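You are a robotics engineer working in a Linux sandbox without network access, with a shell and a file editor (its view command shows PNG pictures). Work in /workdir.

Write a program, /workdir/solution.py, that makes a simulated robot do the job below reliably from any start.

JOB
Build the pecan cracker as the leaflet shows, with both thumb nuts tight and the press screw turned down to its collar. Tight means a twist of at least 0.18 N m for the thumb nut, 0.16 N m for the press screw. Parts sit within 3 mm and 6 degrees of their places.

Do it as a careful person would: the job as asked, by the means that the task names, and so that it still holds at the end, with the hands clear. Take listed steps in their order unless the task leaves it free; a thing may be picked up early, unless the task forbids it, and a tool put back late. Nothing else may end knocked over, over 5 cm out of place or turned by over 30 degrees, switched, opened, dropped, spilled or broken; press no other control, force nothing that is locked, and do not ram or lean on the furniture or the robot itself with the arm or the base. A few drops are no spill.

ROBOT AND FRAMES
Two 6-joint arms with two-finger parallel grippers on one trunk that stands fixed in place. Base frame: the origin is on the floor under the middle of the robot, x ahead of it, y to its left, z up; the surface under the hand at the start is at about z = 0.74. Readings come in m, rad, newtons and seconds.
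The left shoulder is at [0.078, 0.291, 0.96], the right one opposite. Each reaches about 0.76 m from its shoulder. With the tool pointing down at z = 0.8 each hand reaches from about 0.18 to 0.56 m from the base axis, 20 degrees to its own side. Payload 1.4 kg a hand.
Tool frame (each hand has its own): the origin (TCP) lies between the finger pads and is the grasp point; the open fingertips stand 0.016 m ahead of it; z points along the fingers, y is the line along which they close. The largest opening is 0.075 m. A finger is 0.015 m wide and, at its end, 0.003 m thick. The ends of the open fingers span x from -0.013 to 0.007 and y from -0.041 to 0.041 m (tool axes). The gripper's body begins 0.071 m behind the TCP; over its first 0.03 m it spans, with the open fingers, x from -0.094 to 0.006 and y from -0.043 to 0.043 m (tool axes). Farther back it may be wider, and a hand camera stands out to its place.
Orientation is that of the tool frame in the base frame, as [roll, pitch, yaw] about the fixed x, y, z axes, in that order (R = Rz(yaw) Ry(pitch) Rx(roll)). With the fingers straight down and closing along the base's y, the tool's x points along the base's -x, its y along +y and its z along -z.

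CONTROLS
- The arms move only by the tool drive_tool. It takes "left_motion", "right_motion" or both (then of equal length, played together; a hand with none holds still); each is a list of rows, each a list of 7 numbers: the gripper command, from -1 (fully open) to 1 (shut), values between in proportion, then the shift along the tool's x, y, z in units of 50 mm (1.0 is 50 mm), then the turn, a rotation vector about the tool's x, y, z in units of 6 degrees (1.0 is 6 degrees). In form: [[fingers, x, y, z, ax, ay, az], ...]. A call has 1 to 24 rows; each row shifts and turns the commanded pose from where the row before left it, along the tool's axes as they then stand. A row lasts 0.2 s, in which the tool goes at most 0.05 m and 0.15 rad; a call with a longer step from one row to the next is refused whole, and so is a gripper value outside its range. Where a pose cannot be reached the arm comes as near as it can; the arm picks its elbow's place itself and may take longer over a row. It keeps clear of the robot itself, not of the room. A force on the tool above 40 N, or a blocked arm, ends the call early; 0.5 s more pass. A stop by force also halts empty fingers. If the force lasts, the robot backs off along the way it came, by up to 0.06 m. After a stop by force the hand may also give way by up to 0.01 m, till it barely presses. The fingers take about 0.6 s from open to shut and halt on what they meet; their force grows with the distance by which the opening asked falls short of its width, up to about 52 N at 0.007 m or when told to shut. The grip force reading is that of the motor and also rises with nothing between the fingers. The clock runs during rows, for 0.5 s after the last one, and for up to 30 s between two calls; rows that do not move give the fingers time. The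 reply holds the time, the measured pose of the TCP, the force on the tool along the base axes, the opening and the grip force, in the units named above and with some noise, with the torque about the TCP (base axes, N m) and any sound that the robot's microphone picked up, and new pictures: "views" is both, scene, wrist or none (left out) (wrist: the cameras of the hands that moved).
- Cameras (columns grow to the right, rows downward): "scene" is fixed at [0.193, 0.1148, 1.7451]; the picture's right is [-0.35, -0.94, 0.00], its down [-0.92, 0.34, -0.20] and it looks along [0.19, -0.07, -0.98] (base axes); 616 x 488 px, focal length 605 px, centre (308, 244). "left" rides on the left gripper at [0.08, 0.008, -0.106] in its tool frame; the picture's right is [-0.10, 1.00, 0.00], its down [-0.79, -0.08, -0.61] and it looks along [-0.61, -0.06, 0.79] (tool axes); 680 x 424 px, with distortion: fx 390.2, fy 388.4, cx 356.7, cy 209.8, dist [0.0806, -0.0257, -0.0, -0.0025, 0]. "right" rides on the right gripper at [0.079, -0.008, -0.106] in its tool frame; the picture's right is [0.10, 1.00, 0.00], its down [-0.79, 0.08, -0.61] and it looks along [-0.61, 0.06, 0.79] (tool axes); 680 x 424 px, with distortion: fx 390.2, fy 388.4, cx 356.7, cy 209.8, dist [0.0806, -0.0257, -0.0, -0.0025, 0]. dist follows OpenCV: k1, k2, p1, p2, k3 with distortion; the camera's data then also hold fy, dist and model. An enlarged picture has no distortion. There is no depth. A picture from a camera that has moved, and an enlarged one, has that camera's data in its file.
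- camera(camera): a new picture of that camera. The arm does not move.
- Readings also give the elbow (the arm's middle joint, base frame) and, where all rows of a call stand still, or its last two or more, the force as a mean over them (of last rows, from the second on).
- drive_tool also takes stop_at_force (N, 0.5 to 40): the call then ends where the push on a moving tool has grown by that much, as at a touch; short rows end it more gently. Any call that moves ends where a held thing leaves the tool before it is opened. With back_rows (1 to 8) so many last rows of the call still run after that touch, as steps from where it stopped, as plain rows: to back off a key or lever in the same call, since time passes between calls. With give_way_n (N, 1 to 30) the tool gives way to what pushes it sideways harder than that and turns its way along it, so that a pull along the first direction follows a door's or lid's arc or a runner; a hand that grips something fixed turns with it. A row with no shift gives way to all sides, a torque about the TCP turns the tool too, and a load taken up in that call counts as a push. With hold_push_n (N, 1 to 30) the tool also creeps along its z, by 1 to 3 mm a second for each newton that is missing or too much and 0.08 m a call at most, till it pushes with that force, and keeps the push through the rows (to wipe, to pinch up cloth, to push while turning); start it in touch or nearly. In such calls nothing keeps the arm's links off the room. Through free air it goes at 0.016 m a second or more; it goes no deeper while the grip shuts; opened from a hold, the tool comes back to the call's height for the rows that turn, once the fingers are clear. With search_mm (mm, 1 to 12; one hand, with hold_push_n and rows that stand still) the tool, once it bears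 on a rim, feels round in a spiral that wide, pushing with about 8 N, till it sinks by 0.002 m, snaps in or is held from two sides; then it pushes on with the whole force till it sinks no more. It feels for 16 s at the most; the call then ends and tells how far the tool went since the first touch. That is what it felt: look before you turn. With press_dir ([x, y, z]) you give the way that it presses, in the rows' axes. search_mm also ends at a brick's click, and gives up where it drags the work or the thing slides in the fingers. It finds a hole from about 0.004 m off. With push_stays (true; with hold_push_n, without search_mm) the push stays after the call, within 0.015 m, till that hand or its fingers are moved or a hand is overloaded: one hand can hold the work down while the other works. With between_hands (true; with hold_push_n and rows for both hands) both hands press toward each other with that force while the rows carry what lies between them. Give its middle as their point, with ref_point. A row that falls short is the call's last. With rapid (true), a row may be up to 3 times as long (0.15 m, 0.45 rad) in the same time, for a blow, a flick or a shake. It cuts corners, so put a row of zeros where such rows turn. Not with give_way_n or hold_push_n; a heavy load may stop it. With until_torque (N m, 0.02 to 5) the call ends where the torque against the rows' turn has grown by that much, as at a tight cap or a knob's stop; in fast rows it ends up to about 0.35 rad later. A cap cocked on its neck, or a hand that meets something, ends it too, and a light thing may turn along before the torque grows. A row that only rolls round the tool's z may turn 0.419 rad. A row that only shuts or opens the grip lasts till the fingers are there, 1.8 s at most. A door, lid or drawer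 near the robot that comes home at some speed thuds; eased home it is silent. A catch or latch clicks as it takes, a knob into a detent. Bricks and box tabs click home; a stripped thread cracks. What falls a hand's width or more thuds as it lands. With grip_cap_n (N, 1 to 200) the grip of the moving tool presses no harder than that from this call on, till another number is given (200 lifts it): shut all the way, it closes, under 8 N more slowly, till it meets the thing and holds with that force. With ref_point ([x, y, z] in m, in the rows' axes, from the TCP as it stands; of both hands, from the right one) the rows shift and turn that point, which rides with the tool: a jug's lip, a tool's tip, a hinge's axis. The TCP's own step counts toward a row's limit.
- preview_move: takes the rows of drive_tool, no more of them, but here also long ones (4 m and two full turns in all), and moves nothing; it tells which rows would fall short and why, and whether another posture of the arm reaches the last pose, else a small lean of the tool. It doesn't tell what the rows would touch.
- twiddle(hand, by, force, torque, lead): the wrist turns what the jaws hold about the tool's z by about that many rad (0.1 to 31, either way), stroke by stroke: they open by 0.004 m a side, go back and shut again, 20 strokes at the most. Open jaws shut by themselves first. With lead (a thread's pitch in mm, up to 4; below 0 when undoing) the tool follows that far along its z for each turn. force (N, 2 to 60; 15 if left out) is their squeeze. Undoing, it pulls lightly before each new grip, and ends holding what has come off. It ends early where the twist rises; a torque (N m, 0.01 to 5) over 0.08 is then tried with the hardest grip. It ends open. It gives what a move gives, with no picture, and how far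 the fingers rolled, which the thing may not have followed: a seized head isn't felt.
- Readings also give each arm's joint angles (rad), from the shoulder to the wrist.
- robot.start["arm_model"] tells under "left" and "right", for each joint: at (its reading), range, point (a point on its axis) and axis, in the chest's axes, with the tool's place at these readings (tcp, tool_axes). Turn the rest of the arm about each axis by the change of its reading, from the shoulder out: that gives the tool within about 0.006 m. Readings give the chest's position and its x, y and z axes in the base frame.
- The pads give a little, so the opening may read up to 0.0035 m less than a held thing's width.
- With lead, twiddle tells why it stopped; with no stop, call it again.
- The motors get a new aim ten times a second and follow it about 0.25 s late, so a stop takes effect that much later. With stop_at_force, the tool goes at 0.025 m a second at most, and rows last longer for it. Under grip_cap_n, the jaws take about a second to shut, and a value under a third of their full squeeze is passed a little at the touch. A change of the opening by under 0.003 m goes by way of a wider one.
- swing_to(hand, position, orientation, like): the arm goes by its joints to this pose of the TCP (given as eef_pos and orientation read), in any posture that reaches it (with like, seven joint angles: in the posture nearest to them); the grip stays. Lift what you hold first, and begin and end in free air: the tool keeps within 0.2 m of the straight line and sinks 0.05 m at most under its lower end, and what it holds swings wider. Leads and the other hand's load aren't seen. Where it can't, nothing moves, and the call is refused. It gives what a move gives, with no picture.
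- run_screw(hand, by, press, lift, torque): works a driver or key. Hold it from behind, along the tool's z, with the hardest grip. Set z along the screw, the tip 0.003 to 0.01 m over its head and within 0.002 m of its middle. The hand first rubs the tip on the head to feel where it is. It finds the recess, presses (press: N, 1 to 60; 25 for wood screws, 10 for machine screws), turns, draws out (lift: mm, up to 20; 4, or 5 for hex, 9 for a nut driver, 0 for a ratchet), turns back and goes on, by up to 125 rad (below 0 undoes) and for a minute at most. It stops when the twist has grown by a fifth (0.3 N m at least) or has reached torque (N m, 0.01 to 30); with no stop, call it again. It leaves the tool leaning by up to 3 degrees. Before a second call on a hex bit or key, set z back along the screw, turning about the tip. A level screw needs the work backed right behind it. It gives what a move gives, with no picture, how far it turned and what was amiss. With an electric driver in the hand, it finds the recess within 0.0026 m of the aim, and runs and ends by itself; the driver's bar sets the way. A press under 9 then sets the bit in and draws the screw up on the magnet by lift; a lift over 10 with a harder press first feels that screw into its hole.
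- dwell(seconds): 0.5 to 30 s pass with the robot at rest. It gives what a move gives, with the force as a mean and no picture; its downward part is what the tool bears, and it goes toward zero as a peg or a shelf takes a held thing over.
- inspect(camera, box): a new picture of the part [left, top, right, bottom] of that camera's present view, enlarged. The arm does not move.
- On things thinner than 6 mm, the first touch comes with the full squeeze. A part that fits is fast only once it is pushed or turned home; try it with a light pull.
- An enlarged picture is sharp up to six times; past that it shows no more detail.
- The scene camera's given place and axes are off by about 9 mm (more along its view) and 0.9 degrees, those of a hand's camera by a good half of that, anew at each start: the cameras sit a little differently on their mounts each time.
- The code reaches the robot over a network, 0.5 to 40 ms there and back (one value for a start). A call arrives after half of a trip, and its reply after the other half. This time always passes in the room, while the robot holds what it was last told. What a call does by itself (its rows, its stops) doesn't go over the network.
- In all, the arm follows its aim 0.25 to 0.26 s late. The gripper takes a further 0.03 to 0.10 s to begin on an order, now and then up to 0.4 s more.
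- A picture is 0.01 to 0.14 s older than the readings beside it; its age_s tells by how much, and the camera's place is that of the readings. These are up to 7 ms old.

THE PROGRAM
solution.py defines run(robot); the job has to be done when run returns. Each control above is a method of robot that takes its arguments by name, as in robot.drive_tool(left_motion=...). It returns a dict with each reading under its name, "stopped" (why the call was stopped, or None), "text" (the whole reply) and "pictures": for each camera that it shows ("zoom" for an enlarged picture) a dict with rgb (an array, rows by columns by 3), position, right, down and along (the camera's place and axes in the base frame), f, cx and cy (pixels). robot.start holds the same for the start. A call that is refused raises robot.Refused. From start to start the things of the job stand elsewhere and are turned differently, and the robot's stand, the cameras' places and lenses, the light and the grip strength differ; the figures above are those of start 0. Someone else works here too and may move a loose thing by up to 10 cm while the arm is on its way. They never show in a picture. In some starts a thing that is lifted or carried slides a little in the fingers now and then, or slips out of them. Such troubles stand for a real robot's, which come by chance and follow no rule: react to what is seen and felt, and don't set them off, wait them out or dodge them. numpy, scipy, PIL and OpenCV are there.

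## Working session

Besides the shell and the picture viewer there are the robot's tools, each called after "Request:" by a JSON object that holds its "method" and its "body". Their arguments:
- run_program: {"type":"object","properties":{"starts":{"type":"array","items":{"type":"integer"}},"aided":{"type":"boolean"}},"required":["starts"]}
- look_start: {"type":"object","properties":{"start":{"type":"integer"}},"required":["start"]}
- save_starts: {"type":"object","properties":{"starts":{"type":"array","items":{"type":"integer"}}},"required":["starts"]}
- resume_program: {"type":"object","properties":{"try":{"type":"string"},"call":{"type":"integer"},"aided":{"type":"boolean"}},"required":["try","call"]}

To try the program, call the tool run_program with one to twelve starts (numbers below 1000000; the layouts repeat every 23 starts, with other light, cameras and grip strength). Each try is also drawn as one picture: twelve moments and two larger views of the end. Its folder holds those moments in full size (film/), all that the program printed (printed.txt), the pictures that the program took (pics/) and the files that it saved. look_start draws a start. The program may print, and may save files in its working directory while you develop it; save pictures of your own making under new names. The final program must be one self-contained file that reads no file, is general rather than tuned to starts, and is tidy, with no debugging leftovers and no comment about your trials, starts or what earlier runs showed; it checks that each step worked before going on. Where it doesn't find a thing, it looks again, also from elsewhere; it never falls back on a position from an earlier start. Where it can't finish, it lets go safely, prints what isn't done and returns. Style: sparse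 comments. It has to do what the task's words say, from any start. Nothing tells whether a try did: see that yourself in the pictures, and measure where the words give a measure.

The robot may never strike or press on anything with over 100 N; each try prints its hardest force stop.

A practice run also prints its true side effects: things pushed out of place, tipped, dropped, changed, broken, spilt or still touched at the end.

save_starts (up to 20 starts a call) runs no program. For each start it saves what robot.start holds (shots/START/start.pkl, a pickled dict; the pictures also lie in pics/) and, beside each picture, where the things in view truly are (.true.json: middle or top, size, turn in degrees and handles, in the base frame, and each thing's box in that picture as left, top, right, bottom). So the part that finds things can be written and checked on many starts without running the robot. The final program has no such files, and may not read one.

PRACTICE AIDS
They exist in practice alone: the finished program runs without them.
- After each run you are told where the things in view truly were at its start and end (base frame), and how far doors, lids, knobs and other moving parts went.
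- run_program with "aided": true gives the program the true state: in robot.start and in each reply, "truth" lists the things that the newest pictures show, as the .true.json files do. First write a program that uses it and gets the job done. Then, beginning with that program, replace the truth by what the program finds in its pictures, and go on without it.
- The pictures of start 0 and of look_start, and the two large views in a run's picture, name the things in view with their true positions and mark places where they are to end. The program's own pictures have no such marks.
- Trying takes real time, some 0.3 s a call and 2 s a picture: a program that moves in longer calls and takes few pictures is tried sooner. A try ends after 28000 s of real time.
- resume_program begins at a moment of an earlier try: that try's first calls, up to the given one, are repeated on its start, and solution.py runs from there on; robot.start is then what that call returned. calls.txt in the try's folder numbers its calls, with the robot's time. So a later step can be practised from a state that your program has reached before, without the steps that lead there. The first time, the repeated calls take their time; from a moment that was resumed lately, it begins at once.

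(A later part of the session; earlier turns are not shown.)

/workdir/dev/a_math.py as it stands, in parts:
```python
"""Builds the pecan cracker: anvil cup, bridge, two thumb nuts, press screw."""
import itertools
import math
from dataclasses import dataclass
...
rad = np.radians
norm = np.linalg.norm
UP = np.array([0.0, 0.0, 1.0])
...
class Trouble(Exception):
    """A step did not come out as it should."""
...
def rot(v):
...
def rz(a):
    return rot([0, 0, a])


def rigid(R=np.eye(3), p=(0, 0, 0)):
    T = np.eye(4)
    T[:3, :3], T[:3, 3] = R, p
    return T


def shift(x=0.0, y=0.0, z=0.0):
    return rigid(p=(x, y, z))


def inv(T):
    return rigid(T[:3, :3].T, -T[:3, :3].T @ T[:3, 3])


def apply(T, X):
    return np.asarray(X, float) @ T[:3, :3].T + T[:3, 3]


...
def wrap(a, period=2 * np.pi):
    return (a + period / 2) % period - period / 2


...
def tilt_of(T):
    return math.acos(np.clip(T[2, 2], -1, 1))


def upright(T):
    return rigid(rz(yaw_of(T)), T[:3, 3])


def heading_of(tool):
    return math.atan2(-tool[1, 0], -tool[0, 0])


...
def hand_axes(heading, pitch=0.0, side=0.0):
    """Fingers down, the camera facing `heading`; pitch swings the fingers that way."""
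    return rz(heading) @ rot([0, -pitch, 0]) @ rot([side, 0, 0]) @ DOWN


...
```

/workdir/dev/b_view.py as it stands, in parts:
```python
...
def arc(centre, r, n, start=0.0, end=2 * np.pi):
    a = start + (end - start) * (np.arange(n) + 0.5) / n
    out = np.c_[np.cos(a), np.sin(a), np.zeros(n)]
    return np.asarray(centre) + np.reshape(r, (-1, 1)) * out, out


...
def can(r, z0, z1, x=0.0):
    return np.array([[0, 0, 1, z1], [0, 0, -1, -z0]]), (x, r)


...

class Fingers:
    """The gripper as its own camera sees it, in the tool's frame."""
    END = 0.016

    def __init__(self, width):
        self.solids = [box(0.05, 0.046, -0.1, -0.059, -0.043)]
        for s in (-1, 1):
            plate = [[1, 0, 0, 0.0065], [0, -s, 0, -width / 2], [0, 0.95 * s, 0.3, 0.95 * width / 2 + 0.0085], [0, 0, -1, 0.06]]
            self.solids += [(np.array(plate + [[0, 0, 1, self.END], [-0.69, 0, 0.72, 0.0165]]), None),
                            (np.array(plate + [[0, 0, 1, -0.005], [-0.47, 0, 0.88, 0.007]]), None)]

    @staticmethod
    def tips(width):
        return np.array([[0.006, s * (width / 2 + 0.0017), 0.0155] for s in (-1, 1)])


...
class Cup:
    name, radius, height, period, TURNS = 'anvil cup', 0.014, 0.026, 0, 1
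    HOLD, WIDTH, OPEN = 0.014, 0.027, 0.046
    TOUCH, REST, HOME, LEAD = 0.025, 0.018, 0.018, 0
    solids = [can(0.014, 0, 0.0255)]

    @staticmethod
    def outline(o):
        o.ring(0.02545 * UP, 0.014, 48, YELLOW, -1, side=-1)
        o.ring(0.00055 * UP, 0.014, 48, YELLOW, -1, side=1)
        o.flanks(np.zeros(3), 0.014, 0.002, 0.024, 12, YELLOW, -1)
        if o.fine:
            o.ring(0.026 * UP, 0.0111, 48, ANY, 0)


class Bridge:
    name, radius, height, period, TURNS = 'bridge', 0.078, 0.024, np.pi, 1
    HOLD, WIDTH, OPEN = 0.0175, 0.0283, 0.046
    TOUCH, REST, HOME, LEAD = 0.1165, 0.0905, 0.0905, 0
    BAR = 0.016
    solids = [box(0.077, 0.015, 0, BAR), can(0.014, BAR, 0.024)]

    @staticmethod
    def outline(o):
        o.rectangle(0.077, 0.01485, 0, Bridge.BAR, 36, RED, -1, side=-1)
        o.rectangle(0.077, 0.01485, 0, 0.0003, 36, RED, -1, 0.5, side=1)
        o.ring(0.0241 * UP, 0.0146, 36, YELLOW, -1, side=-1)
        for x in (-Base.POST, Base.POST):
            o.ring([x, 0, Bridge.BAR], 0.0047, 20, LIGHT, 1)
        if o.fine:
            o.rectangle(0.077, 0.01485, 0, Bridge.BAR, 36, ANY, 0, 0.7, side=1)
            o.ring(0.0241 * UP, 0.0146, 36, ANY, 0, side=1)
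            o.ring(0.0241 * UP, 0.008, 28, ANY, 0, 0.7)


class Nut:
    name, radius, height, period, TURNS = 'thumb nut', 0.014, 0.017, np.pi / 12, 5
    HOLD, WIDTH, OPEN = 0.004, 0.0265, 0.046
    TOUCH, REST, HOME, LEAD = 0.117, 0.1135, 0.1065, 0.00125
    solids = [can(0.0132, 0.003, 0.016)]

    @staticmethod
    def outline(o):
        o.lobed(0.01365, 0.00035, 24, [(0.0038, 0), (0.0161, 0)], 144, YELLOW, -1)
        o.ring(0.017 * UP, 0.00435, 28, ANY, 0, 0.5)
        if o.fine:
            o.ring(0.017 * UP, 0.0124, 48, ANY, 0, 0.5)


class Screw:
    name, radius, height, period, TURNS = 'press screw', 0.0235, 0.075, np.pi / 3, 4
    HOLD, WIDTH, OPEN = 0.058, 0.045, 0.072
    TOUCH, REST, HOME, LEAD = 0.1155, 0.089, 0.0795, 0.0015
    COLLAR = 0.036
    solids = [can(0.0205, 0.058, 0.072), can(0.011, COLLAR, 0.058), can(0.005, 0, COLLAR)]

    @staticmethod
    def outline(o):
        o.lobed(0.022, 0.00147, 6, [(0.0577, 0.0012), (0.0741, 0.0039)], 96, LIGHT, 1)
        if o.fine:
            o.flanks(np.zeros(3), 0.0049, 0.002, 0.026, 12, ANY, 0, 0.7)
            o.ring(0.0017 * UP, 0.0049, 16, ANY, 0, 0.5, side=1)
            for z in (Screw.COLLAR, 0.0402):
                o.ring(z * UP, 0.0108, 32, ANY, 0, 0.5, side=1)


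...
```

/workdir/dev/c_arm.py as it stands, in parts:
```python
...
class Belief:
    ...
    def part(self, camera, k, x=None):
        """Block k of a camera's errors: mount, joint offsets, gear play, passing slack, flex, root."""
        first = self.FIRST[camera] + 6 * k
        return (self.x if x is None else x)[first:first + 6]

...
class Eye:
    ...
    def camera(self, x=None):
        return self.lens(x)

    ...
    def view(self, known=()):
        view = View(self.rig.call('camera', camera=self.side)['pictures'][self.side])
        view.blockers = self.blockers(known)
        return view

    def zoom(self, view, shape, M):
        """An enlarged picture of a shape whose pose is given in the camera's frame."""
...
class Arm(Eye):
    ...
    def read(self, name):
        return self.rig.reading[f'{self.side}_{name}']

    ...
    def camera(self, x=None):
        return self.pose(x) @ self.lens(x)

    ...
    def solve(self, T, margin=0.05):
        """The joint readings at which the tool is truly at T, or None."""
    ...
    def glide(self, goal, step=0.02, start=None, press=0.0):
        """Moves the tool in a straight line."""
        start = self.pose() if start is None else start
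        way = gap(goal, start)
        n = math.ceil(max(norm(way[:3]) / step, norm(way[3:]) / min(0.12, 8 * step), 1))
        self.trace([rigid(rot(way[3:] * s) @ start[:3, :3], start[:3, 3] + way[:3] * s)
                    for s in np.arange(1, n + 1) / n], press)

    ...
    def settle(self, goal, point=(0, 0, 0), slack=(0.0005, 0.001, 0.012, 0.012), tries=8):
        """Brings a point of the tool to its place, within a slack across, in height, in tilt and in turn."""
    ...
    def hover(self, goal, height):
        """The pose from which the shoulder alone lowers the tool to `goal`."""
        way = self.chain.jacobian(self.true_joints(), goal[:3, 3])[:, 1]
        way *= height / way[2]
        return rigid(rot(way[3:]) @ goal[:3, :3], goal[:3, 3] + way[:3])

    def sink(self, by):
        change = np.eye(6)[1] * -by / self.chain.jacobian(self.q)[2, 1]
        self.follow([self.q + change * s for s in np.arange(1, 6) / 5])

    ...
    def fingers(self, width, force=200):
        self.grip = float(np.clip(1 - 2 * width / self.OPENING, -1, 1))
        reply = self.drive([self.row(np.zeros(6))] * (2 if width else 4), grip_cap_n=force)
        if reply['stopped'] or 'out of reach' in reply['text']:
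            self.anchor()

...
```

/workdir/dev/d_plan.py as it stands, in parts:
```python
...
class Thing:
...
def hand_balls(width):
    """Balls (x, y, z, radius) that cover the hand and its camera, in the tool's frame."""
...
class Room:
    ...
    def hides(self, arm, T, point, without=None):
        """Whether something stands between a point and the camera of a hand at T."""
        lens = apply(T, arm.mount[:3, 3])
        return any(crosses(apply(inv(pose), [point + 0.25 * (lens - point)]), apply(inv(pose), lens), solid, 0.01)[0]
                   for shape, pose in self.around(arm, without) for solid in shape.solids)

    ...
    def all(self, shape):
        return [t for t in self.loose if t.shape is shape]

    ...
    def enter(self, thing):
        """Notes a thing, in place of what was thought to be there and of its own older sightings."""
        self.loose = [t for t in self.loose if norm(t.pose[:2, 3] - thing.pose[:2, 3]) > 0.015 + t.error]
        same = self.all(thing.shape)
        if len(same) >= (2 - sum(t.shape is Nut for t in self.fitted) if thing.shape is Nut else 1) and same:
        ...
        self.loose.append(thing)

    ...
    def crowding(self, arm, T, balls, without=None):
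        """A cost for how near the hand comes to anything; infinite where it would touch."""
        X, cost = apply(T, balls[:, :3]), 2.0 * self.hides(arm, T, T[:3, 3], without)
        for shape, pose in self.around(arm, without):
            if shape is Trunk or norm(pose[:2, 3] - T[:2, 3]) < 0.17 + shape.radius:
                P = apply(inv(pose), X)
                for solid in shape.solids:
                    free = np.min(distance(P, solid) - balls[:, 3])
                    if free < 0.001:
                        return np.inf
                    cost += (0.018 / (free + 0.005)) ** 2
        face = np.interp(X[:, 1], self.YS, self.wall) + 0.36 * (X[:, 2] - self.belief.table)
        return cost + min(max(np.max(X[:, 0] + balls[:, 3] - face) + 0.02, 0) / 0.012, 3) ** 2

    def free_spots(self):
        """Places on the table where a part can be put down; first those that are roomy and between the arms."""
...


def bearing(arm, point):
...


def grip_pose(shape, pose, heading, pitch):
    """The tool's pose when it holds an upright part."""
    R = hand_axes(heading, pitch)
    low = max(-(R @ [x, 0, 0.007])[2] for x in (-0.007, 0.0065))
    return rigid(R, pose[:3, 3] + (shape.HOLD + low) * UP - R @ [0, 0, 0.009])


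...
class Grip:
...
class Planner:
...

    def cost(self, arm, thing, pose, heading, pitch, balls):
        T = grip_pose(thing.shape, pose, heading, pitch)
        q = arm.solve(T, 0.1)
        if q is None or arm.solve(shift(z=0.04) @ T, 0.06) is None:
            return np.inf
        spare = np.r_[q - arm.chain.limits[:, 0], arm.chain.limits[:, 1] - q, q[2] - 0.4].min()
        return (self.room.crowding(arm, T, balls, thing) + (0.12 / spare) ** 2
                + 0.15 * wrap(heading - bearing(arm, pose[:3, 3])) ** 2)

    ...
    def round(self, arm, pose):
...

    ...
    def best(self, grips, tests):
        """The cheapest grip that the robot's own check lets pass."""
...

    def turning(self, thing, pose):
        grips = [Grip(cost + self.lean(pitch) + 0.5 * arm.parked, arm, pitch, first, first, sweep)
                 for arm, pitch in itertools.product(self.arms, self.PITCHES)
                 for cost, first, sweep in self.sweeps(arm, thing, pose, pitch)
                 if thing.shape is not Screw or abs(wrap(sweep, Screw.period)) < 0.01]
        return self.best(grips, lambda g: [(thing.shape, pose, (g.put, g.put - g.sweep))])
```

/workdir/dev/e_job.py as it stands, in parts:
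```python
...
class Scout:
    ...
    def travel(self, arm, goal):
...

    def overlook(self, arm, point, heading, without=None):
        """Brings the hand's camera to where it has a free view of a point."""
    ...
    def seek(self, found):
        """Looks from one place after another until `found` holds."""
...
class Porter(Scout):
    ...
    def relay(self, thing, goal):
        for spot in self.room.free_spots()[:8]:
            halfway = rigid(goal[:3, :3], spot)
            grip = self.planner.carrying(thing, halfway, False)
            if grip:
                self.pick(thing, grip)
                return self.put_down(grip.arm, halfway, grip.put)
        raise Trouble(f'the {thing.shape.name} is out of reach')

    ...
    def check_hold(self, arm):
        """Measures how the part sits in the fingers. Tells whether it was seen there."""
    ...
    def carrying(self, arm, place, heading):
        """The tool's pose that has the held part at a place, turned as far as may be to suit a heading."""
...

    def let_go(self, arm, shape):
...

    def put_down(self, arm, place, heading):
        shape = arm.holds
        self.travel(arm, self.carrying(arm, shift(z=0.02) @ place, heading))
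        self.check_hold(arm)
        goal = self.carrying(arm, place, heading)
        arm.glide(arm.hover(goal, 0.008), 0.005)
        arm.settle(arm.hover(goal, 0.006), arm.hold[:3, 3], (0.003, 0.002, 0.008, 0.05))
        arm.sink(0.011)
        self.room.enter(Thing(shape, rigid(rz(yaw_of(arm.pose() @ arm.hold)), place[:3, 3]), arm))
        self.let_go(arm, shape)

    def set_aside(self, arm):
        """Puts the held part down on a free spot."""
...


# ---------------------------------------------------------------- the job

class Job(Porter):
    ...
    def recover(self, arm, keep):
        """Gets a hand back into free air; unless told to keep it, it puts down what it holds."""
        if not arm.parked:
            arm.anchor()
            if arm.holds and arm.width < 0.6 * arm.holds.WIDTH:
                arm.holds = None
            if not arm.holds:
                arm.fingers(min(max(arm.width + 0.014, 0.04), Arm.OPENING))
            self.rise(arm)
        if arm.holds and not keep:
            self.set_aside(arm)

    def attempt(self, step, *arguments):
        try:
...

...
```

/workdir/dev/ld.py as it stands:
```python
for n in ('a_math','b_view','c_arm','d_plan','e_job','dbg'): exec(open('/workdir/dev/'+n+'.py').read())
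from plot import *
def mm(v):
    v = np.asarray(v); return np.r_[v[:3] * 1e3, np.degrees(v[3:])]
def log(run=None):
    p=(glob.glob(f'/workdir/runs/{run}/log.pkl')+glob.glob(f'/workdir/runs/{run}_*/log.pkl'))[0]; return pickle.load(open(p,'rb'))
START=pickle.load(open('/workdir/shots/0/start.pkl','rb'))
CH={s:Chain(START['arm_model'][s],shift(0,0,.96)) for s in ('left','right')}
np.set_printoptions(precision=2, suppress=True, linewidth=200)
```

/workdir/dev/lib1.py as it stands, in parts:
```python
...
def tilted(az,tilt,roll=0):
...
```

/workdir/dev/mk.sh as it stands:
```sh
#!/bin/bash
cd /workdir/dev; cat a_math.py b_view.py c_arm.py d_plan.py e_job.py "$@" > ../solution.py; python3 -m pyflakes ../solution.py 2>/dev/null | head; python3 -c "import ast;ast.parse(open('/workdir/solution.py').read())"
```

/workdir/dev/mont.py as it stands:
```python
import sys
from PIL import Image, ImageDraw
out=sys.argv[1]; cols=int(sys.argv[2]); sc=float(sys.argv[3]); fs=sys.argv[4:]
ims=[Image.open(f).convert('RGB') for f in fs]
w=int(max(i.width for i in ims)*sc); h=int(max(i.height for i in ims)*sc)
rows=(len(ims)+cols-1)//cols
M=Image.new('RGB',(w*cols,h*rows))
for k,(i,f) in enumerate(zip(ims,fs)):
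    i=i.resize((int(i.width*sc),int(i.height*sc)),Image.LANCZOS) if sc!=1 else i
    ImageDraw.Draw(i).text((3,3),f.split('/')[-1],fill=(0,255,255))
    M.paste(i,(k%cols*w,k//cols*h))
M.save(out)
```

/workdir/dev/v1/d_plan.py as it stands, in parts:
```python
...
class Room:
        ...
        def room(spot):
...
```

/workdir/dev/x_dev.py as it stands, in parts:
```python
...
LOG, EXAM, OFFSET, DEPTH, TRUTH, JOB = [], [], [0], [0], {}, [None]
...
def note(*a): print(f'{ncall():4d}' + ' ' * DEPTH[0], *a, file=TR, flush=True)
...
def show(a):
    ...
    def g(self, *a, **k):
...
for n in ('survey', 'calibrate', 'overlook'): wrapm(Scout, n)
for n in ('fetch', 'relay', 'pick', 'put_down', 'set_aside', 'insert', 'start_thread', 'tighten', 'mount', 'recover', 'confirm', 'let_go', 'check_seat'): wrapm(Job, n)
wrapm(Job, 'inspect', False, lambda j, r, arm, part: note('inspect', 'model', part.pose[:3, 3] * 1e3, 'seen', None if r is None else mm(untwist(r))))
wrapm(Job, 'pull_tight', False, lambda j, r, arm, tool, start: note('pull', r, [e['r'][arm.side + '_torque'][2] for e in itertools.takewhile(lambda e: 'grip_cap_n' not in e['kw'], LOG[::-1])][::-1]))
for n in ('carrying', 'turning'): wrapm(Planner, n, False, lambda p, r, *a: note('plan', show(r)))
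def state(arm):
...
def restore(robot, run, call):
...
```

View /tmp/m.png

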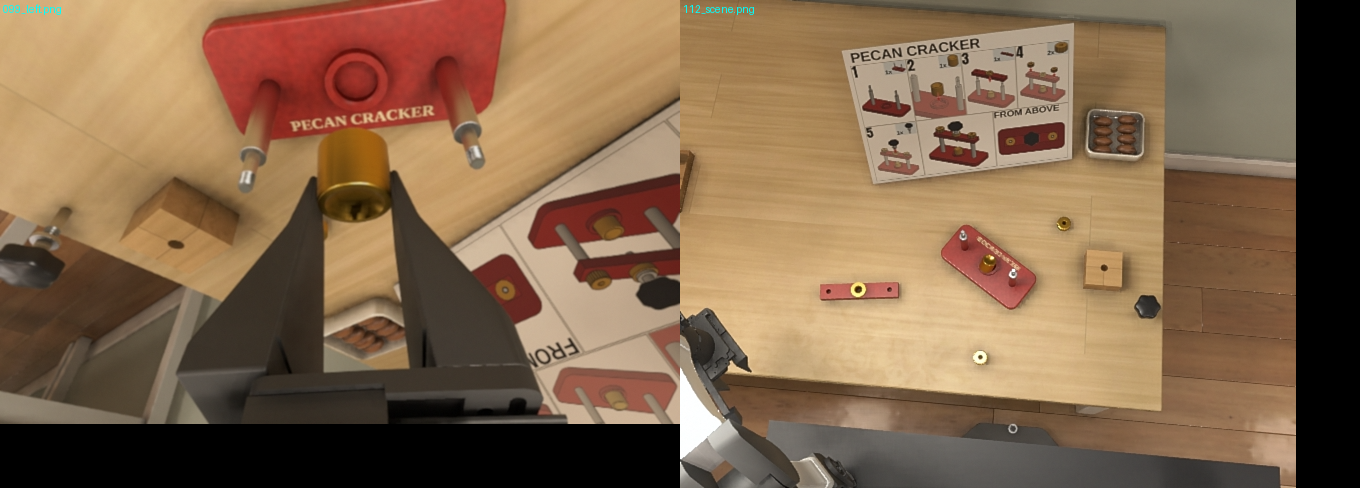

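```bash
cd /workdir/dev; mkdir -p v2; cp a_math.py b_view.py c_arm.py d_plan.py e_job.py x_dev.py v2/
python3 - <<'E'
import re
def sub(f,a,b,n=1):
    s=open(f).read(); assert s.count(a)>=1,(f,a); open(f,'w').write(s.replace(a,b) if n==0 else s.replace(a,b,n))
# shapes
sub('b_view.py','''class Fingers:
''','''@functools.lru_cache(None)
def corners(shape):
    points = []
    for planes, tube in shape.solids:
        for z in (planes[-2, 3], -planes[-1, 3]):
            points += (list(arc([tube[0], 0, z], tube[1], 16)[0]) if tube else
                       list(itertools.product(planes[:2, 3] * [1, -1], planes[2:4, 3] * [1, -1], [z])))
    return np.array(points)


def lowest(shape, pose):
    return apply(pose, corners(shape))[:, 2].min()


def waist(shape, pose):
    return apply(pose, shape.WAIST * UP)


def resting(shape, R, spot):
    """The pose with axes R in which a part rests on a level, with its waist over a spot."""
    T = rigid(R, spot - R @ UP * shape.WAIST)
    return shift(z=spot[2] - lowest(shape, T)) @ T


class Fingers:
''')
sub('a_math.py','import itertools\n','import functools\nimport itertools\n')
sub('b_view.py','HOLD, WIDTH, OPEN = 0.014, 0.027, 0.046','WAIST, HOLD, WIDTH, OPEN = 0.013, 0.014, 0.027, 0.046')
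sub('b_view.py','HOLD, WIDTH, OPEN = 0.0175, 0.0283, 0.046','WAIST, HOLD, WIDTH, OPEN = 0.012, 0.0175, 0.0283, 0.046')
sub('b_view.py','HOLD, WIDTH, OPEN = 0.004, 0.0265, 0.046','WAIST, HOLD, WIDTH, OPEN = 0.01, 0.004, 0.0265, 0.046')
sub('b_view.py','HOLD, WIDTH, OPEN = 0.058, 0.045, 0.072','WAIST, HOLD, WIDTH, OPEN = 0.065, 0.058, 0.045, 0.072')
sub('b_view.py','solids = [can(0.0132, 0.003, 0.016)]','solids = [can(0.0132, 0.003, 0.016), can(0.006, 0, 0.003)]')
sub('d_plan.py','''    """The tool's pose when it holds an upright part."""
    R = hand_axes(heading, pitch)
    low = max(-(R @ [x, 0, 0.007])[2] for x in (-0.007, 0.0065))
    return rigid(R, pose[:3, 3] + (shape.HOLD + low) * UP - R @ [0, 0, 0.009])
''','''    """The tool's pose when it holds a part."""
    R, point = hand_axes(heading, pitch), waist(shape, pose)
    low = max(-(R @ [x, 0, 0.007])[2] for x in (-0.007, 0.0065))
    point[2] = max(point[2], low + (pose[2, 3] + shape.HOLD if tilt_of(pose) < 0.3 else lowest(shape, pose) + 0.004))
    return rigid(R, point - R @ [0, 0, 0.009])
''')
sub('d_plan.py','''        X, cost = apply(T, balls[:, :3]), 2.0 * self.hides(arm, T, T[:3, 3], without)
''','''        X, cost = apply(T, balls[:, :3]), 2.0 * self.hides(arm, T, T[:3, 3], without)
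        if np.min(X[:, 2] - balls[:, 3] + 0.05 * balls[:, 2]) < self.belief.table + 0.002:
            return np.inf
''')
sub('d_plan.py','''    def cost(self, arm, thing, pose, heading, pitch, balls):
        T = grip_pose(thing.shape, pose, heading, pitch)
        q = arm.solve(T, 0.1)''','''    def cost(self, arm, thing, pose, heading, pitch, balls):
        return self.unease(arm, grip_pose(thing.shape, pose, heading, pitch), balls, thing)

    def unease(self, arm, T, balls, thing=None):
        q = arm.solve(T, 0.1)''')
sub('d_plan.py',"0.15 * wrap(heading - bearing(arm, pose[:3, 3])) ** 2)","0.15 * wrap(heading_of(T) - bearing(arm, T[:3, 3])) ** 2)")
sub('d_plan.py','''    def turning(self''','''    def righting(self, thing):
        """A grip on a fallen part from which the hand can swing it far toward upright."""
        shape, pose, tilt, grips = thing.shape, thing.pose, tilt_of(thing.pose), []
        rolls, balls = shape is Bridge and tilt > 0.6, hand_balls(shape.OPEN)
        least, most = rad([-48, 62] if shape is Screw and tilt < 2 else [-32, 48])
        for arm, pitch in itertools.product(self.arms, rad(np.arange(-32, 49, 8))):
            for heading in self.round(arm, pose):
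                ahead, across = rz(heading)[:, :2].T
                skew = abs(across @ pose[:3, 0 if rolls else 2])
                swing = pitch - least if ahead @ pose[:3, 2] < 0 else most - pitch
                if skew < 0.35:
                    cost = self.cost(arm, thing, pose, heading, pitch, balls) + (skew / 0.1) ** 2 + pitch ** 2
                    grips.append(Grip(cost + (4 * pitch ** 2 if rolls else 15 * max(tilt - swing, 0)), arm, pitch, heading, heading))
        return self.best(grips, lambda g: [(shape, pose, (g.take,))])

    def place_aside(self, arm):
        """A pose on a free spot for the held part, as near upright as the hand can bring it."""
        shape, tool, balls = arm.holds, arm.pose(), hand_balls(arm.holds.OPEN)
        held, spots = tool @ arm.hold, self.room.free_spots()[:5]
        axis = held[:3, 0] if shape is Bridge and tilt_of(held) > 0.6 else tool[:3, 1]
        turns = sorted((rot(a * axis) @ held[:3, :3] for a in rad(np.arange(-100, 101, 5))), key=tilt_of)
        turns[0] = rot(np.cross(turns[0][:, 2], UP)) @ turns[0] if tilt_of(turns[0]) < 0.35 else turns[0]
        for R in turns:
            if shape is Screw and 0.02 < tilt_of(R) < 1.2:
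                continue
            places = [resting(shape, rz(a) @ R, spot) for spot in spots for a in rad(np.arange(0, 360, 20))]
            costs = [self.unease(arm, place @ inv(arm.hold), balls) for place in places]
            if min(costs) < np.inf:
                return places[np.argmin(costs)]
        raise Trouble(f'there is no room to put the {shape.name} down')

    def turning(self''')
s=open('e_job.py').read()
a=s.index('    def put_down('); b=s.index('# ---------------------------------------------------------------- the job')
s=s[:a]+'''    def put_down(self, arm, place):
        """Puts the held part on the table, in a pose that may be tilted."""
        shape = arm.holds
        self.travel(arm, shift(z=0.02) @ place @ inv(arm.hold))
        self.check_hold(arm)
        goal = place @ inv(arm.hold)
        arm.glide(arm.hover(goal, 0.008), 0.005)
        arm.settle(arm.hover(goal, 0.005), arm.hold[:3, 3], (0.003, 0.0015, 0.01, 0.05))
        arm.sink(0.008)
        self.room.enter(Thing(shape, arm.pose() @ arm.hold, arm))
        self.let_go(arm, shape)


'''+s[b:]
s=s.replace("return self.put_down(grip.arm, halfway, grip.put)","return self.put_down(grip.arm, self.carrying(grip.arm, halfway, grip.put) @ grip.arm.hold)")
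s=s.replace("self.set_aside(arm)","self.put_down(arm, self.planner.place_aside(arm))")
open('e_job.py','w').write(s)
sub('x_dev.py',"'put_down', 'set_aside', ","'put_down', ")
sub('x_dev.py',"('carrying', 'turning')","('carrying', 'turning', 'righting')")
E
grep -n "def pick" -A45 e_job.py | head -5; grep -n "restore" y_exp.py | head
```

```text
211:    def pick(self, thing, grip):
212-        arm, shape = grip.arm, thing.shape
213-        clear = shape.height - shape.HOLD + 0.012
214-
215-        def tool(up):
```

```bash
cd /workdir/dev; cat > e15.py <<'E'

def true_pose(job, shape, pose):
    c = apply(pose, shape.height / 2 * UP)
    t = min((t for t in job.rig.reading['truth'] if t['name'].endswith(shape.name)), key=lambda t: norm(np.array(t['centre']) - c))
    R = pose[:3, :3]; k = np.cross(UP, R[:, 2])
    if norm(k) > 1e-3: R = rot(k / norm(k) * (rad(t['tilt']) - tilt_of(R))) @ R
    note('TRUE', t, 'predicted', c, np.degrees(tilt_of(pose)), pose[:3, 2])
    return rigid(R, np.array(t['centre']) - R @ UP * shape.height / 2)

SHOTS = []
def shoot(job, arm, thing):
    p = waist(thing.shape, thing.pose); b = bearing(arm, p)
    for h in (b - 1.3, b, b + 1.3):
        job.overlook(arm, p, h, thing)
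        v = arm.view(); T = true_pose(job, thing.shape, thing.pose); p = waist(thing.shape, T)
        z = arm.zoom(v, thing.shape, inv(arm.camera()) @ T)
        SHOTS.append(dict(view=v.call, zoom=z.call, cam=arm.camera(), pose=T, shape=thing.shape.__name__, side=arm.side, width=arm.width, tool=arm.pose()))
    thing.pose = T
    pickle.dump(SHOTS, open('shots.pkl', 'wb'))

def take(job, thing, grip):
    arm, shape = grip.arm, thing.shape
    T = grip_pose(shape, thing.pose, grip.take, grip.pitch)
    arm.fingers(shape.OPEN + 0.004 * (shape is not Screw))
    job.travel(arm, shift(z=0.03) @ T)
    arm.settle(shift(z=0.03) @ T, slack=(0.002, 0.004, 0.03, 0.08), tries=3)
    arm.glide(shift(z=0.003) @ T, 0.006)
    arm.settle(T, slack=(0.0008, 0.0008, 0.01, 0.03), tries=4)
    arm.fingers(0)
    job.room.loose.remove(thing)
    arm.holds, arm.hold, job.grip = shape, inv(arm.pose()) @ thing.pose, grip
    arm.glide(shift(z=0.03) @ arm.pose(), 0.006)
    if arm.width < 0.008: arm.holds = None; raise Trouble('missed')

def place_to(job, arm, target, sign):
    P = job.planner
    shape, tool, balls = arm.holds, arm.pose(), hand_balls(arm.holds.OPEN)
    held, spots = tool @ arm.hold, job.room.free_spots()[:5]
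    axis = held[:3, 0] if shape is Bridge else tool[:3, 1]
    for R in sorted((rot(a * axis) @ held[:3, :3] for a in rad(np.arange(-100, 101, 5))), key=lambda R: abs(tilt_of(R) - target)):
        places = [resting(shape, rz(a) @ R, spot) for spot in spots for a in rad(np.arange(0, 360, 20))]
        costs = [P.unease(arm, place @ inv(arm.hold), balls) for place in places]
        if min(costs) < np.inf: return places[np.argmin(costs)]

def forward(job, thing, target):
    P, shape, pose = job.planner, thing.shape, thing.pose; gs = []
    for arm in job.arms:
        for pitch in rad([0, 8] if shape is Bridge else [48, 40]):
            for h in P.round(arm, pose):
                ahead, across = rz(h)[:, :2].T
                skew = abs(across @ pose[:3, 0 if shape is Bridge else 2])
                if skew < 0.1 and (shape is Bridge or ahead @ pose[:3, 2] > -0.3):
                    gs.append(Grip(P.cost(arm, thing, pose, h, pitch, hand_balls(shape.OPEN)) - 15 * pitch * (shape is not Bridge), arm, pitch, h, h))
    g = P.best(gs, lambda g: [(shape, pose, (g.take,))]); note('forward', show(g))
    take(job, thing, g)
    place = place_to(job, g.arm, target, 1); note('place tilt', np.degrees(tilt_of(place)))
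    job.put_down(g.arm, place)
    return g.arm

def run(robot):
    job = JOB[0] = restore(robot, '025_start0', 69)
    job.check_hold = lambda arm: True
    job.room.enter = lambda t: job.room.loose.append(t)
    try:
        job.seek(lambda: job.room.all(Cup) and job.room.all(Screw) and job.room.all(Bridge))
        for shape in (Cup, Nut, Screw, Bridge):
            try:
                thing = job.room.all(shape)[0]
                for step in range(4):
                    if shape is Screw and step in (1, 2): continue
                    if step < 2: arm = forward(job, thing, rad(74 if shape is Screw else 90) if step == 0 else np.pi)
                    else:
                        g = job.planner.righting(thing); arm = g.arm
                        take(job, thing, g); t = time.process_time()
                        place = job.planner.place_aside(arm); note('place tilt', np.degrees(tilt_of(place)), 'cpu', time.process_time() - t)
                        job.put_down(arm, place)
                    thing = job.room.loose[-1]
                    shoot(job, arm, thing)
            except Exception:
                note(traceback.format_exc())
                for arm in job.arms:
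                    arm.holds = None; job.attempt(job.recover, arm, True)
    finally:
        pickle.dump(dict(log=LOG, exam=EXAM), open('log.pkl', 'wb'))
E
./mk.sh x_dev.py e15.py
```

```text
(no output)
```

Request:
{"method": "resume_program", "body": {"try": "025_start0", "call": 69, "aided": true}}

```text
start 0: the program ran to its end; ended at 418 s after 147 calls; force stops 0; side effects: none; picture: runs/026_start0/film.png
truly, at the start (base frame, m): cracker base middle [0.471, 0.098, 0.798], turned -101.0 degrees; anvil cup middle [0.337, 0.141, 0.753], turned 105.0 degrees; cracker bridge middle [0.448, 0.326, 0.752], turned 106.0 degrees; thumb nut middle [0.237, -0.135, 0.748], turned -167.0 degrees; thumb nut middle [0.29, -0.171, 0.748], turned -50.0 degrees; press screw middle [0.28, -0.006, 0.777], turned 147.0 degrees; oak block middle [0.405, -0.19, 0.76], turned -90.0 degrees; cracker leaflet middle [0.709, 0.162, 0.873], turned -96.0 degrees
truly, at the end (base frame, m):
```

```bash
cd /workdir/runs; cut -c1-260 026_start0/trace.txt | grep -v "settle\|overlook" | head -90
```

```text
  70 survey scene
  72  exam scene Cup:0.81/120 Nut:0.77/230 Cup:0.95/120 OK [294.3   80.47 734.24] d [ 0.25  0.39 -5.44 -0.05 -0.04  0.  ] | anvil cup err [-1.71 -0.52 -5.76] tilt 0 yaw -0.0
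  73  exam scene Screw:0.57/131 Screw:0.40/143 NO [ 660.62 -220.29  739.34] d [-17.36  17.32  -0.34  -0.02   0.04  55.26] | oak block err [255.64 -30.27  16.84] tilt 0 yaw -4.7
  74  exam scene Screw:0.49/92 Screw:0.27/97 NO [283.57 560.54 739.56] d [ 1.41 14.37 -0.12  0.    0.01 52.66] | cracker bridge err [-164.42  234.54   25.06] tilt 0 yaw -23.3
  75 forward Grip(-12.1 left p48 take-93 put-93 sw0)
  83 shut 200 0.0265 52.6
  84 place tilt 80.38027059894218
  84 put_down left T[301. 233. 753.]
  92  sink [ 99.25 187.74  15.8   63.45 -57.7 ] h-93 lag [-0.08  1.95 -0.13 -0.04 -0.54 -0.12] F [-0.8, 0.7, 5.9] T [-0.06, -0.06, 0.04] w 26.5/51.8
  92  let_go left Cup
  98 TRUE {'name': 'anvil cup', 'centre': [0.31, 0.213, 0.754], 'size': [0.028, 0.028, 0.026], 'yaw': -2.0, 'tilt': 90, 'foot_top_z': [0.737, 0.77]} predicted [0.3  0.22 0.76] 80.06112386838092 [-0.05 -0.98  0.17]
 101 TRUE {'name': 'anvil cup', 'centre': [0.31, 0.213, 0.754], 'size': [0.028, 0.028, 0.026], 'yaw': -2.0, 'tilt': 90, 'foot_top_z': [0.737, 0.77]} predicted [0.3  0.22 0.76] 80.06112386838092 [-0.05 -0.98  0.17]
 104 TRUE {'name': 'anvil cup', 'centre': [0.31, 0.213, 0.754], 'size': [0.028, 0.028, 0.026], 'yaw': -2.0, 'tilt': 90, 'foot_top_z': [0.737, 0.77]} predicted [0.3  0.22 0.76] 80.06112386838092 [-0.05 -0.98  0.17]
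 106 forward Grip(-11.9 left p48 take-96 put-96 sw0)
 114 shut 200 0.0267 52.3
 115 place tilt 169.75801938217842
 115 put_down left T[299. 222. 767.]
 122  sink [ 89.14 188.67  29.66 141.72 -93.8 ] h-75 lag [-0.07  1.83 -0.08 -0.2  -0.16  0.06] F [-2.3, 0.9, 4.9] T [-0.05, 0.02, 0.05] w 26.6/51.7
 122  let_go left Cup
 128 Traceback (most recent call last):
  File "solution.py", line 2000, in run
    shoot(job, arm, thing)
    ~~~~~^^^^^^^^^^^^^^^^^
  File "solution.py", line 1937, in shoot
    v = arm.view(); T = true_pose(job, thing.shape, thing.pose); p = waist(thing.shape, T)
                        ~~~~~~~~~^^^^^^^^^^^^^^^^^^^^^^^^^^^^^^
  File "solution.py", line 1926, in true_pose
    t = min((t for t in job.rig.reading['truth'] if t['name'].endswith(shape.name)), key=lambda t: norm(np.array(t['centre']) - c))
ValueError: min() iterable argument is empty

 128 recover left True
 130 recover right True
 136 forward Grip(-10.1 left p48 take-89 put-89 sw0)
 145 shut 200 0.0265 51.2
 146 place tilt 80.08313974396745
 146 put_down left T[428. -55. 752.]
 152  sink [-159.13   10.28   17.9    24.18  -91.96] h-148 lag [-0.06  2.48 -0.27  0.21 -0.12  0.13] F [-3.6, 7.2, 5.5] T [-0.04, 0.09, 0.0] w 26.5/51.9
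 152  let_go left Nut
 159 Traceback (most recent call last):
  File "solution.py", line 2000, in run
    shoot(job, arm, thing)
    ~~~~~^^^^^^^^^^^^^^^^^
  File "solution.py", line 1937, in shoot
    v = arm.view(); T = true_pose(job, thing.shape, thing.pose); p = waist(thing.shape, T)
                        ~~~~~~~~~^^^^^^^^^^^^^^^^^^^^^^^^^^^^^^
  File "solution.py", line 1926, in true_pose
    t = min((t for t in job.rig.reading['truth'] if t['name'].endswith(shape.name)), key=lambda t: norm(np.array(t['centre']) - c))
ValueError: min() iterable argument is empty

 159 recover left True
 161 recover right True
 162 forward Grip(-12.2 left p48 take-95 put-95 sw0)
 169 shut 200 0.046 52.2
 170 place tilt 75.29211548992002
 170 put_down left T[305.  83. 745.]
 177  sink [-47.96 155.54   6.51  58.55 -55.57] h-95 lag [ 0.    1.82  0.04 -0.05  0.23  0.07] F [-3.8, 7.4, 4.2] T [-0.09, -0.01, 0.04] w 46.0/51.8
 177  let_go left Screw
 183 Traceback (most recent call last):
  File "solution.py", line 2000, in run
    shoot(job, arm, thing)
    ~~~~~^^^^^^^^^^^^^^^^^
  File "solution.py", line 1937, in shoot
    v = arm.view(); T = true_pose(job, thing.shape, thing.pose); p = waist(thing.shape, T)
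                        ~~~~~~~~~^^^^^^^^^^^^^^^^^^^^^^^^^^^^^^
  File "solution.py", line 1926, in true_pose
    t = min((t for t in job.rig.reading['truth'] if t['name'].endswith(shape.name)), key=lambda t: norm(np.array(t['centre']) - c))
ValueError: min() iterable argument is empty

 183 recover left True
 185 recover right True
 186 forward Grip(0.5 left p8 take-77 put-77 sw0)
 194 shut 200 0.0283 51.6
 195 place tilt 53.61575699513643
 195 put_down left T[348. -14. 752.]
 208  sink [-122.73   90.68   31.19  -54.36  -25.08] h-64 lag [ 0.14  1.69 -0.17 -0.26 -1.01  0.09] F [-1.2, 5.4, 3.5] T [-0.13, -0.14, 0.03] w 28.3/52.2
 208  let_go left Bridge
 214 Traceback (most recent call last):
  File "solution.py", line 2000, in run
    shoot(job, arm, thing)
    ~~~~~^^^^^^^^^^^^^^^^^
  File "solution.py", line 1937, in shoot
    v = arm.view(); T = true_pose(job, thing.shape, thing.pose); p = waist(thing.shape, T)
                        ~~~~~~~~~^^^^^^^^^^^^^^^^^^^^^^^^^^^^^^
  File "solution.py", line 1926, in true_pose
    t = min((t for t in job.rig.reading['truth'] if t['name'].endswith(shape.name)), key=lambda t: norm(np.array(t['centre']) - c))
ValueError: min() iterable argument is empty

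 214 recover left True
 216 recover right True
```

```bash
cd /workdir/dev; python3 - <<'E'
exec(open('/workdir/dev/ld.py').read())
L=log('026_start0')['log']
for i,e in enumerate(L):
    if e['name'] in('camera','inspect'): print(i+70,e['name'],e['kw'].get('camera'),[(t['name'],t['centre'],t['tilt']) for t in e['r'].get('truth',[])][:4])
E
ls ../runs/026_start0/pics | grep png | tr '\n' ' '
```

```text
71 camera scene [('cracker base', [0.471, 0.098, 0.798], 0), ('anvil cup', [0.296, 0.081, 0.753], 0), ('cracker bridge', [0.448, 0.326, 0.752], 0), ('thumb nut', [0.237, -0.135, 0.748], 0)]
72 inspect scene [('cracker base', [0.471, 0.098, 0.798], 0), ('anvil cup', [0.296, 0.081, 0.753], 0), ('cracker bridge', [0.448, 0.326, 0.752], 0), ('thumb nut', [0.237, -0.135, 0.748], 0)]
73 inspect scene [('cracker base', [0.471, 0.098, 0.798], 0), ('anvil cup', [0.296, 0.081, 0.753], 0), ('cracker bridge', [0.448, 0.326, 0.752], 0), ('thumb nut', [0.237, -0.135, 0.748], 0)]
74 inspect scene [('cracker base', [0.471, 0.098, 0.798], 0), ('anvil cup', [0.296, 0.081, 0.753], 0), ('cracker bridge', [0.448, 0.326, 0.752], 0), ('thumb nut', [0.237, -0.135, 0.748], 0)]
98 camera left [('cracker base', [0.471, 0.098, 0.798], 0), ('anvil cup', [0.31, 0.213, 0.754], 90), ('cracker bridge', [0.448, 0.326, 0.752], 0), ('thumb nut', [0.237, -0.135, 0.748], 0)]
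99 inspect left [('cracker base', [0.471, 0.098, 0.798], 0), ('anvil cup', [0.31, 0.213, 0.754], 90), ('cracker bridge', [0.448, 0.326, 0.752], 0), ('thumb nut', [0.237, -0.135, 0.748], 0)]
101 camera left [('cracker base', [0.471, 0.098, 0.798], 0), ('anvil cup', [0.31, 0.213, 0.754], 90), ('cracker bridge', [0.448, 0.326, 0.752], 0), ('thumb nut', [0.237, -0.135, 0.748], 0)]
102 inspect left [('cracker base', [0.471, 0.098, 0.798], 0), ('anvil cup', [0.31, 0.213, 0.754], 90), ('cracker bridge', [0.448, 0.326, 0.752], 0), ('thumb nut', [0.237, -0.135, 0.748], 0)]
104 camera left [('cracker base', [0.471, 0.098, 0.798], 0), ('anvil cup', [0.31, 0.213, 0.754], 90), ('cracker bridge', [0.448, 0.326, 0.752], 0), ('thumb nut', [0.237, -0.135, 0.748], 0)]
105 inspect left [('cracker base', [0.471, 0.098, 0.798], 0), ('anvil cup', [0.31, 0.213, 0.754], 90), ('cracker bridge', [0.448, 0.326, 0.752], 0), ('thumb nut', [0.237, -0.135, 0.748], 0)]
128 camera left []
159 camera left []
183 camera left []
214 camera left []
092_scene.png 093_zoom.png 094_zoom.png 095_zoom.png 124_left.png 125_zoom.png 128_left.png 129_zoom.png 131_left.png 132_zoom.png 159_left.png 194_left.png 221_left.png 255_left.png 
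```

View /workdir/runs/026_start0/film.png

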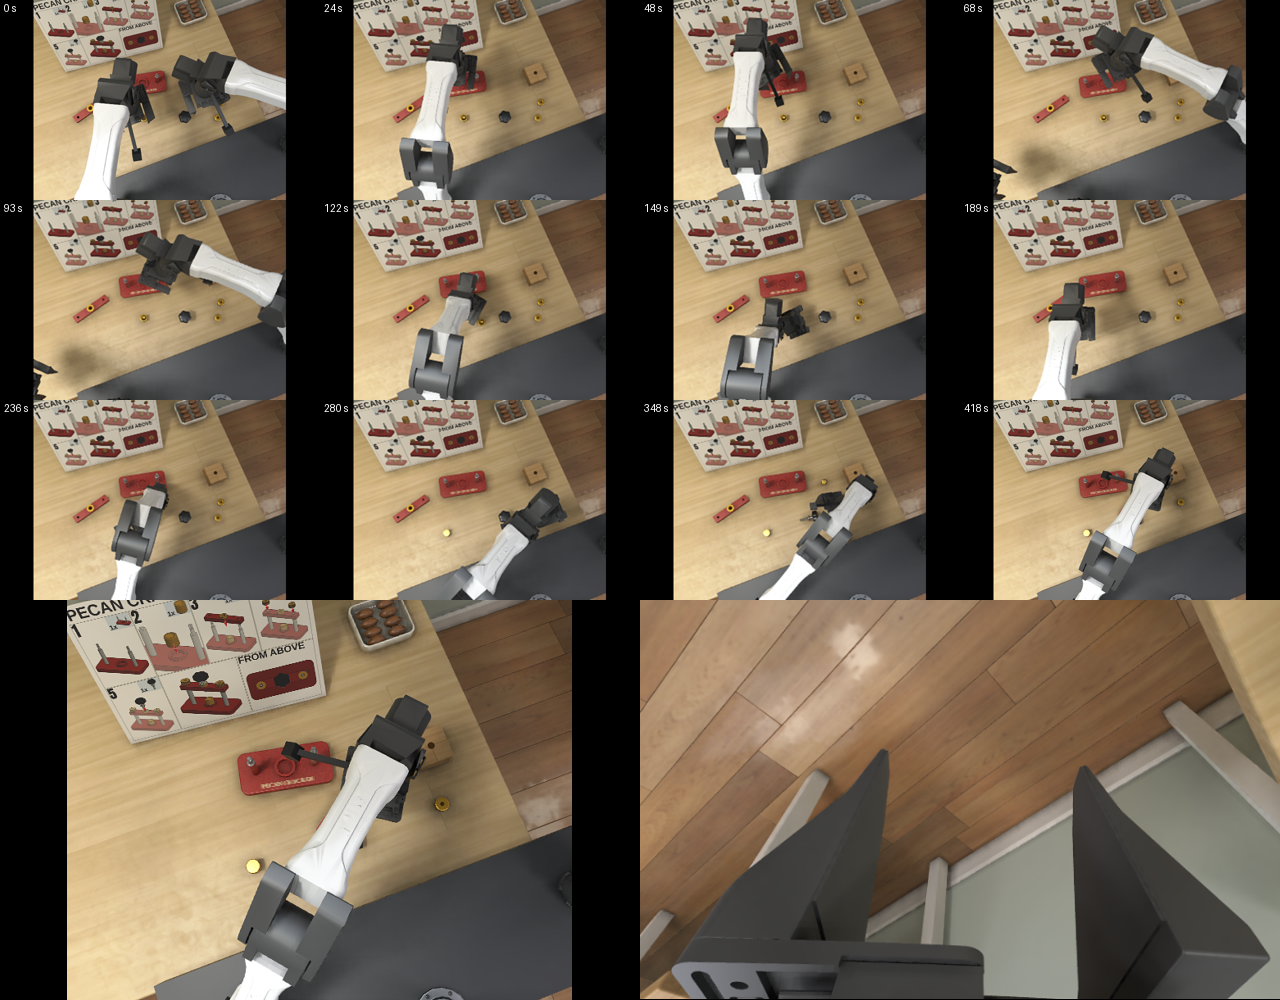

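```bash
cd /workdir/runs/026_start0/pics; python3 ../../../dev/mont.py /tmp/m.png 3 0.9 124_left.png 125_zoom.png 129_zoom.png 132_zoom.png 159_left.png 194_left.png 221_left.png 255_left.png
```

```text
(no output)
```

View /tmp/m.png

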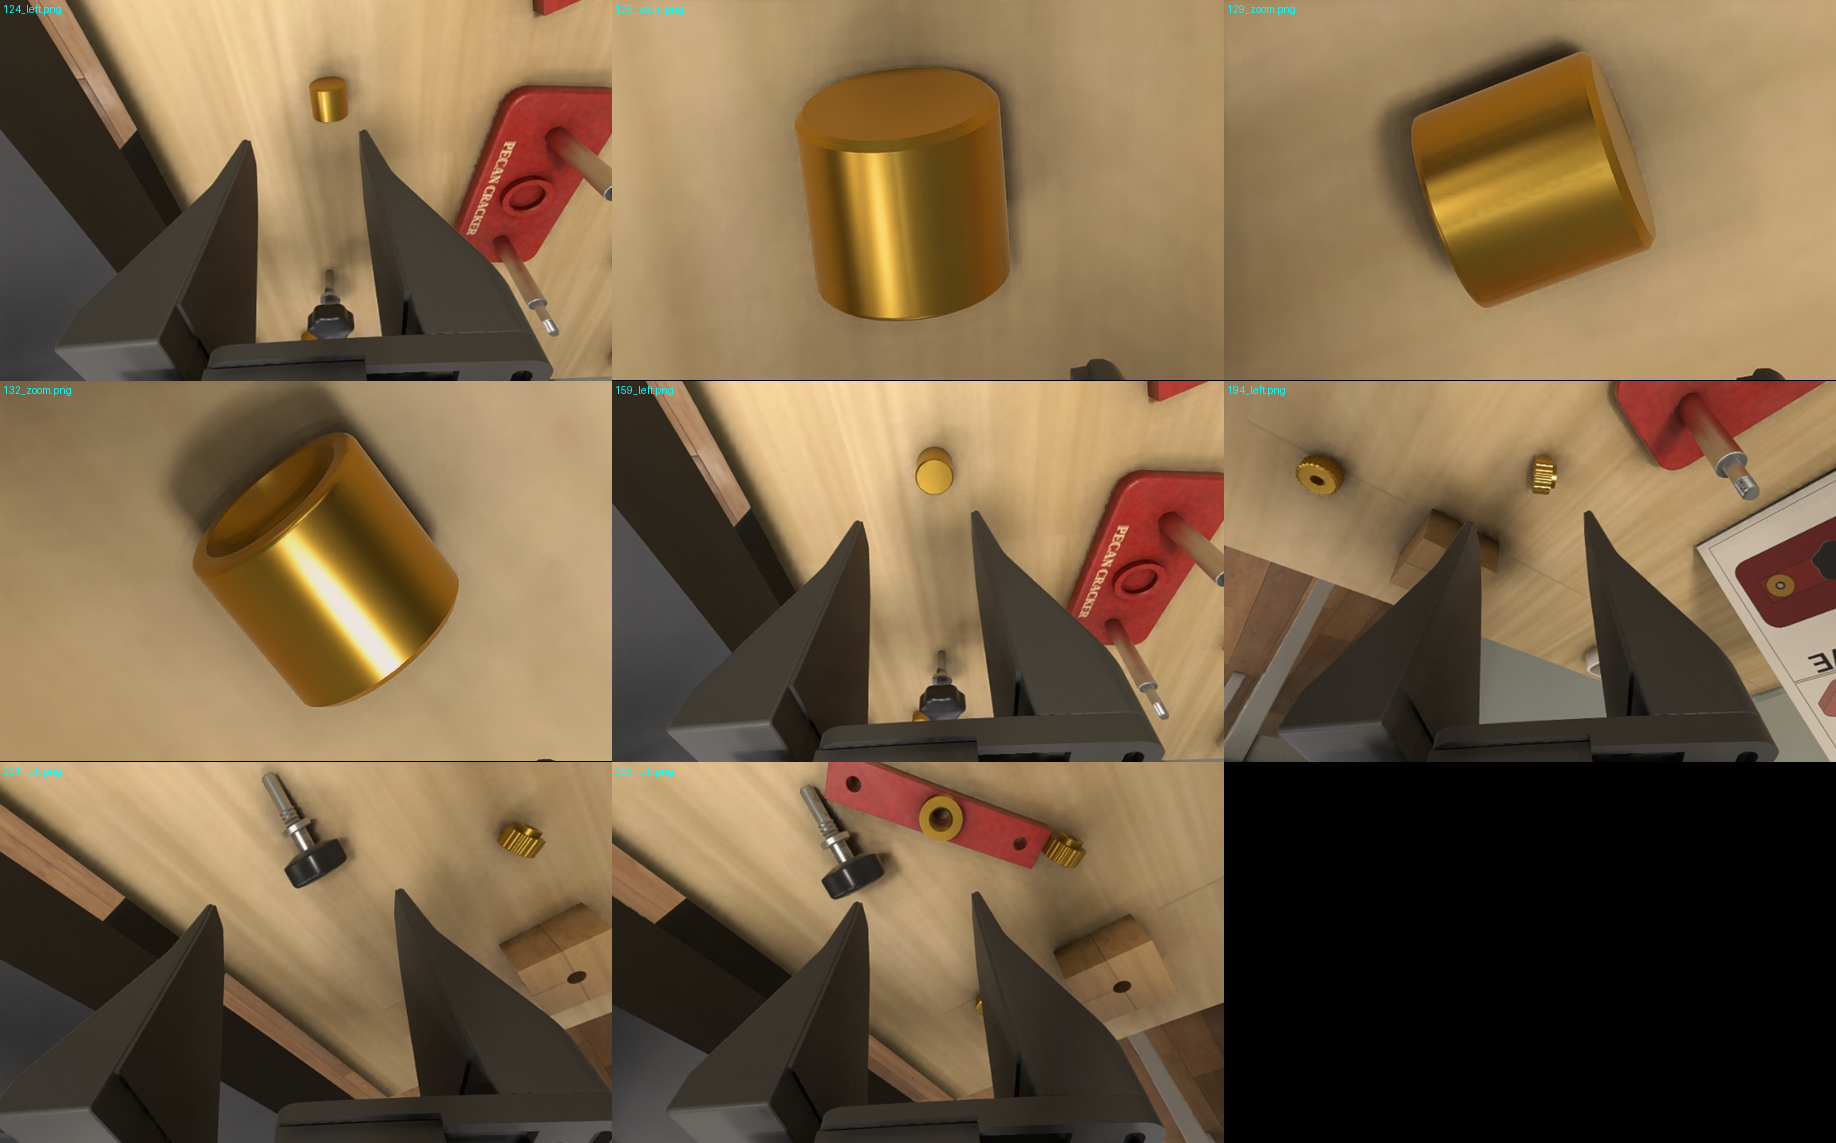

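```bash
cd /workdir/dev; cat dbg.py | head -40; python3 - <<'E'
import cv2,numpy as np
d='/workdir/runs/026_start0/pics/'
a=cv2.imread(d+'221_left.png'); b=cv2.imread(d+'194_left.png')
o=np.hstack([cv2.resize(a[0:150,270:400],None,fx=5,fy=5,interpolation=cv2.INTER_CUBIC),cv2.resize(a[50:125,540:615],None,fx=10,fy=10,interpolation=cv2.INTER_CUBIC),cv2.resize(b[65:140,325:390],None,fx=10,fy=10,interpolation=cv2.INTER_CUBIC)])
cv2.imwrite('/tmp/m.png',o)
E
```

```text
import pickle, glob, time
np.set_printoptions(precision=4, suppress=True, linewidth=170)
def overlay(v,fit,scale=1,im=None):
    if im is None: im=cv2.resize(v.img.astype(np.uint8),None,fx=scale,fy=scale,interpolation=cv2.INTER_CUBIC)[...,::-1].copy()
    if fit is None or not fit.seen: return im
    for u,ok,g in zip(fit.uv,fit.ok,fit.hit):
        if ok: cv2.circle(im,tuple(np.round(((u+.5)*scale-.5)*8).astype(int)),8,(0,255,0) if g else (255,80,0),-1,cv2.LINE_AA,3)
    return im
def load(*names):
    for n in names: exec(open('/workdir/dev/'+n+'.py').read(),globals())
```

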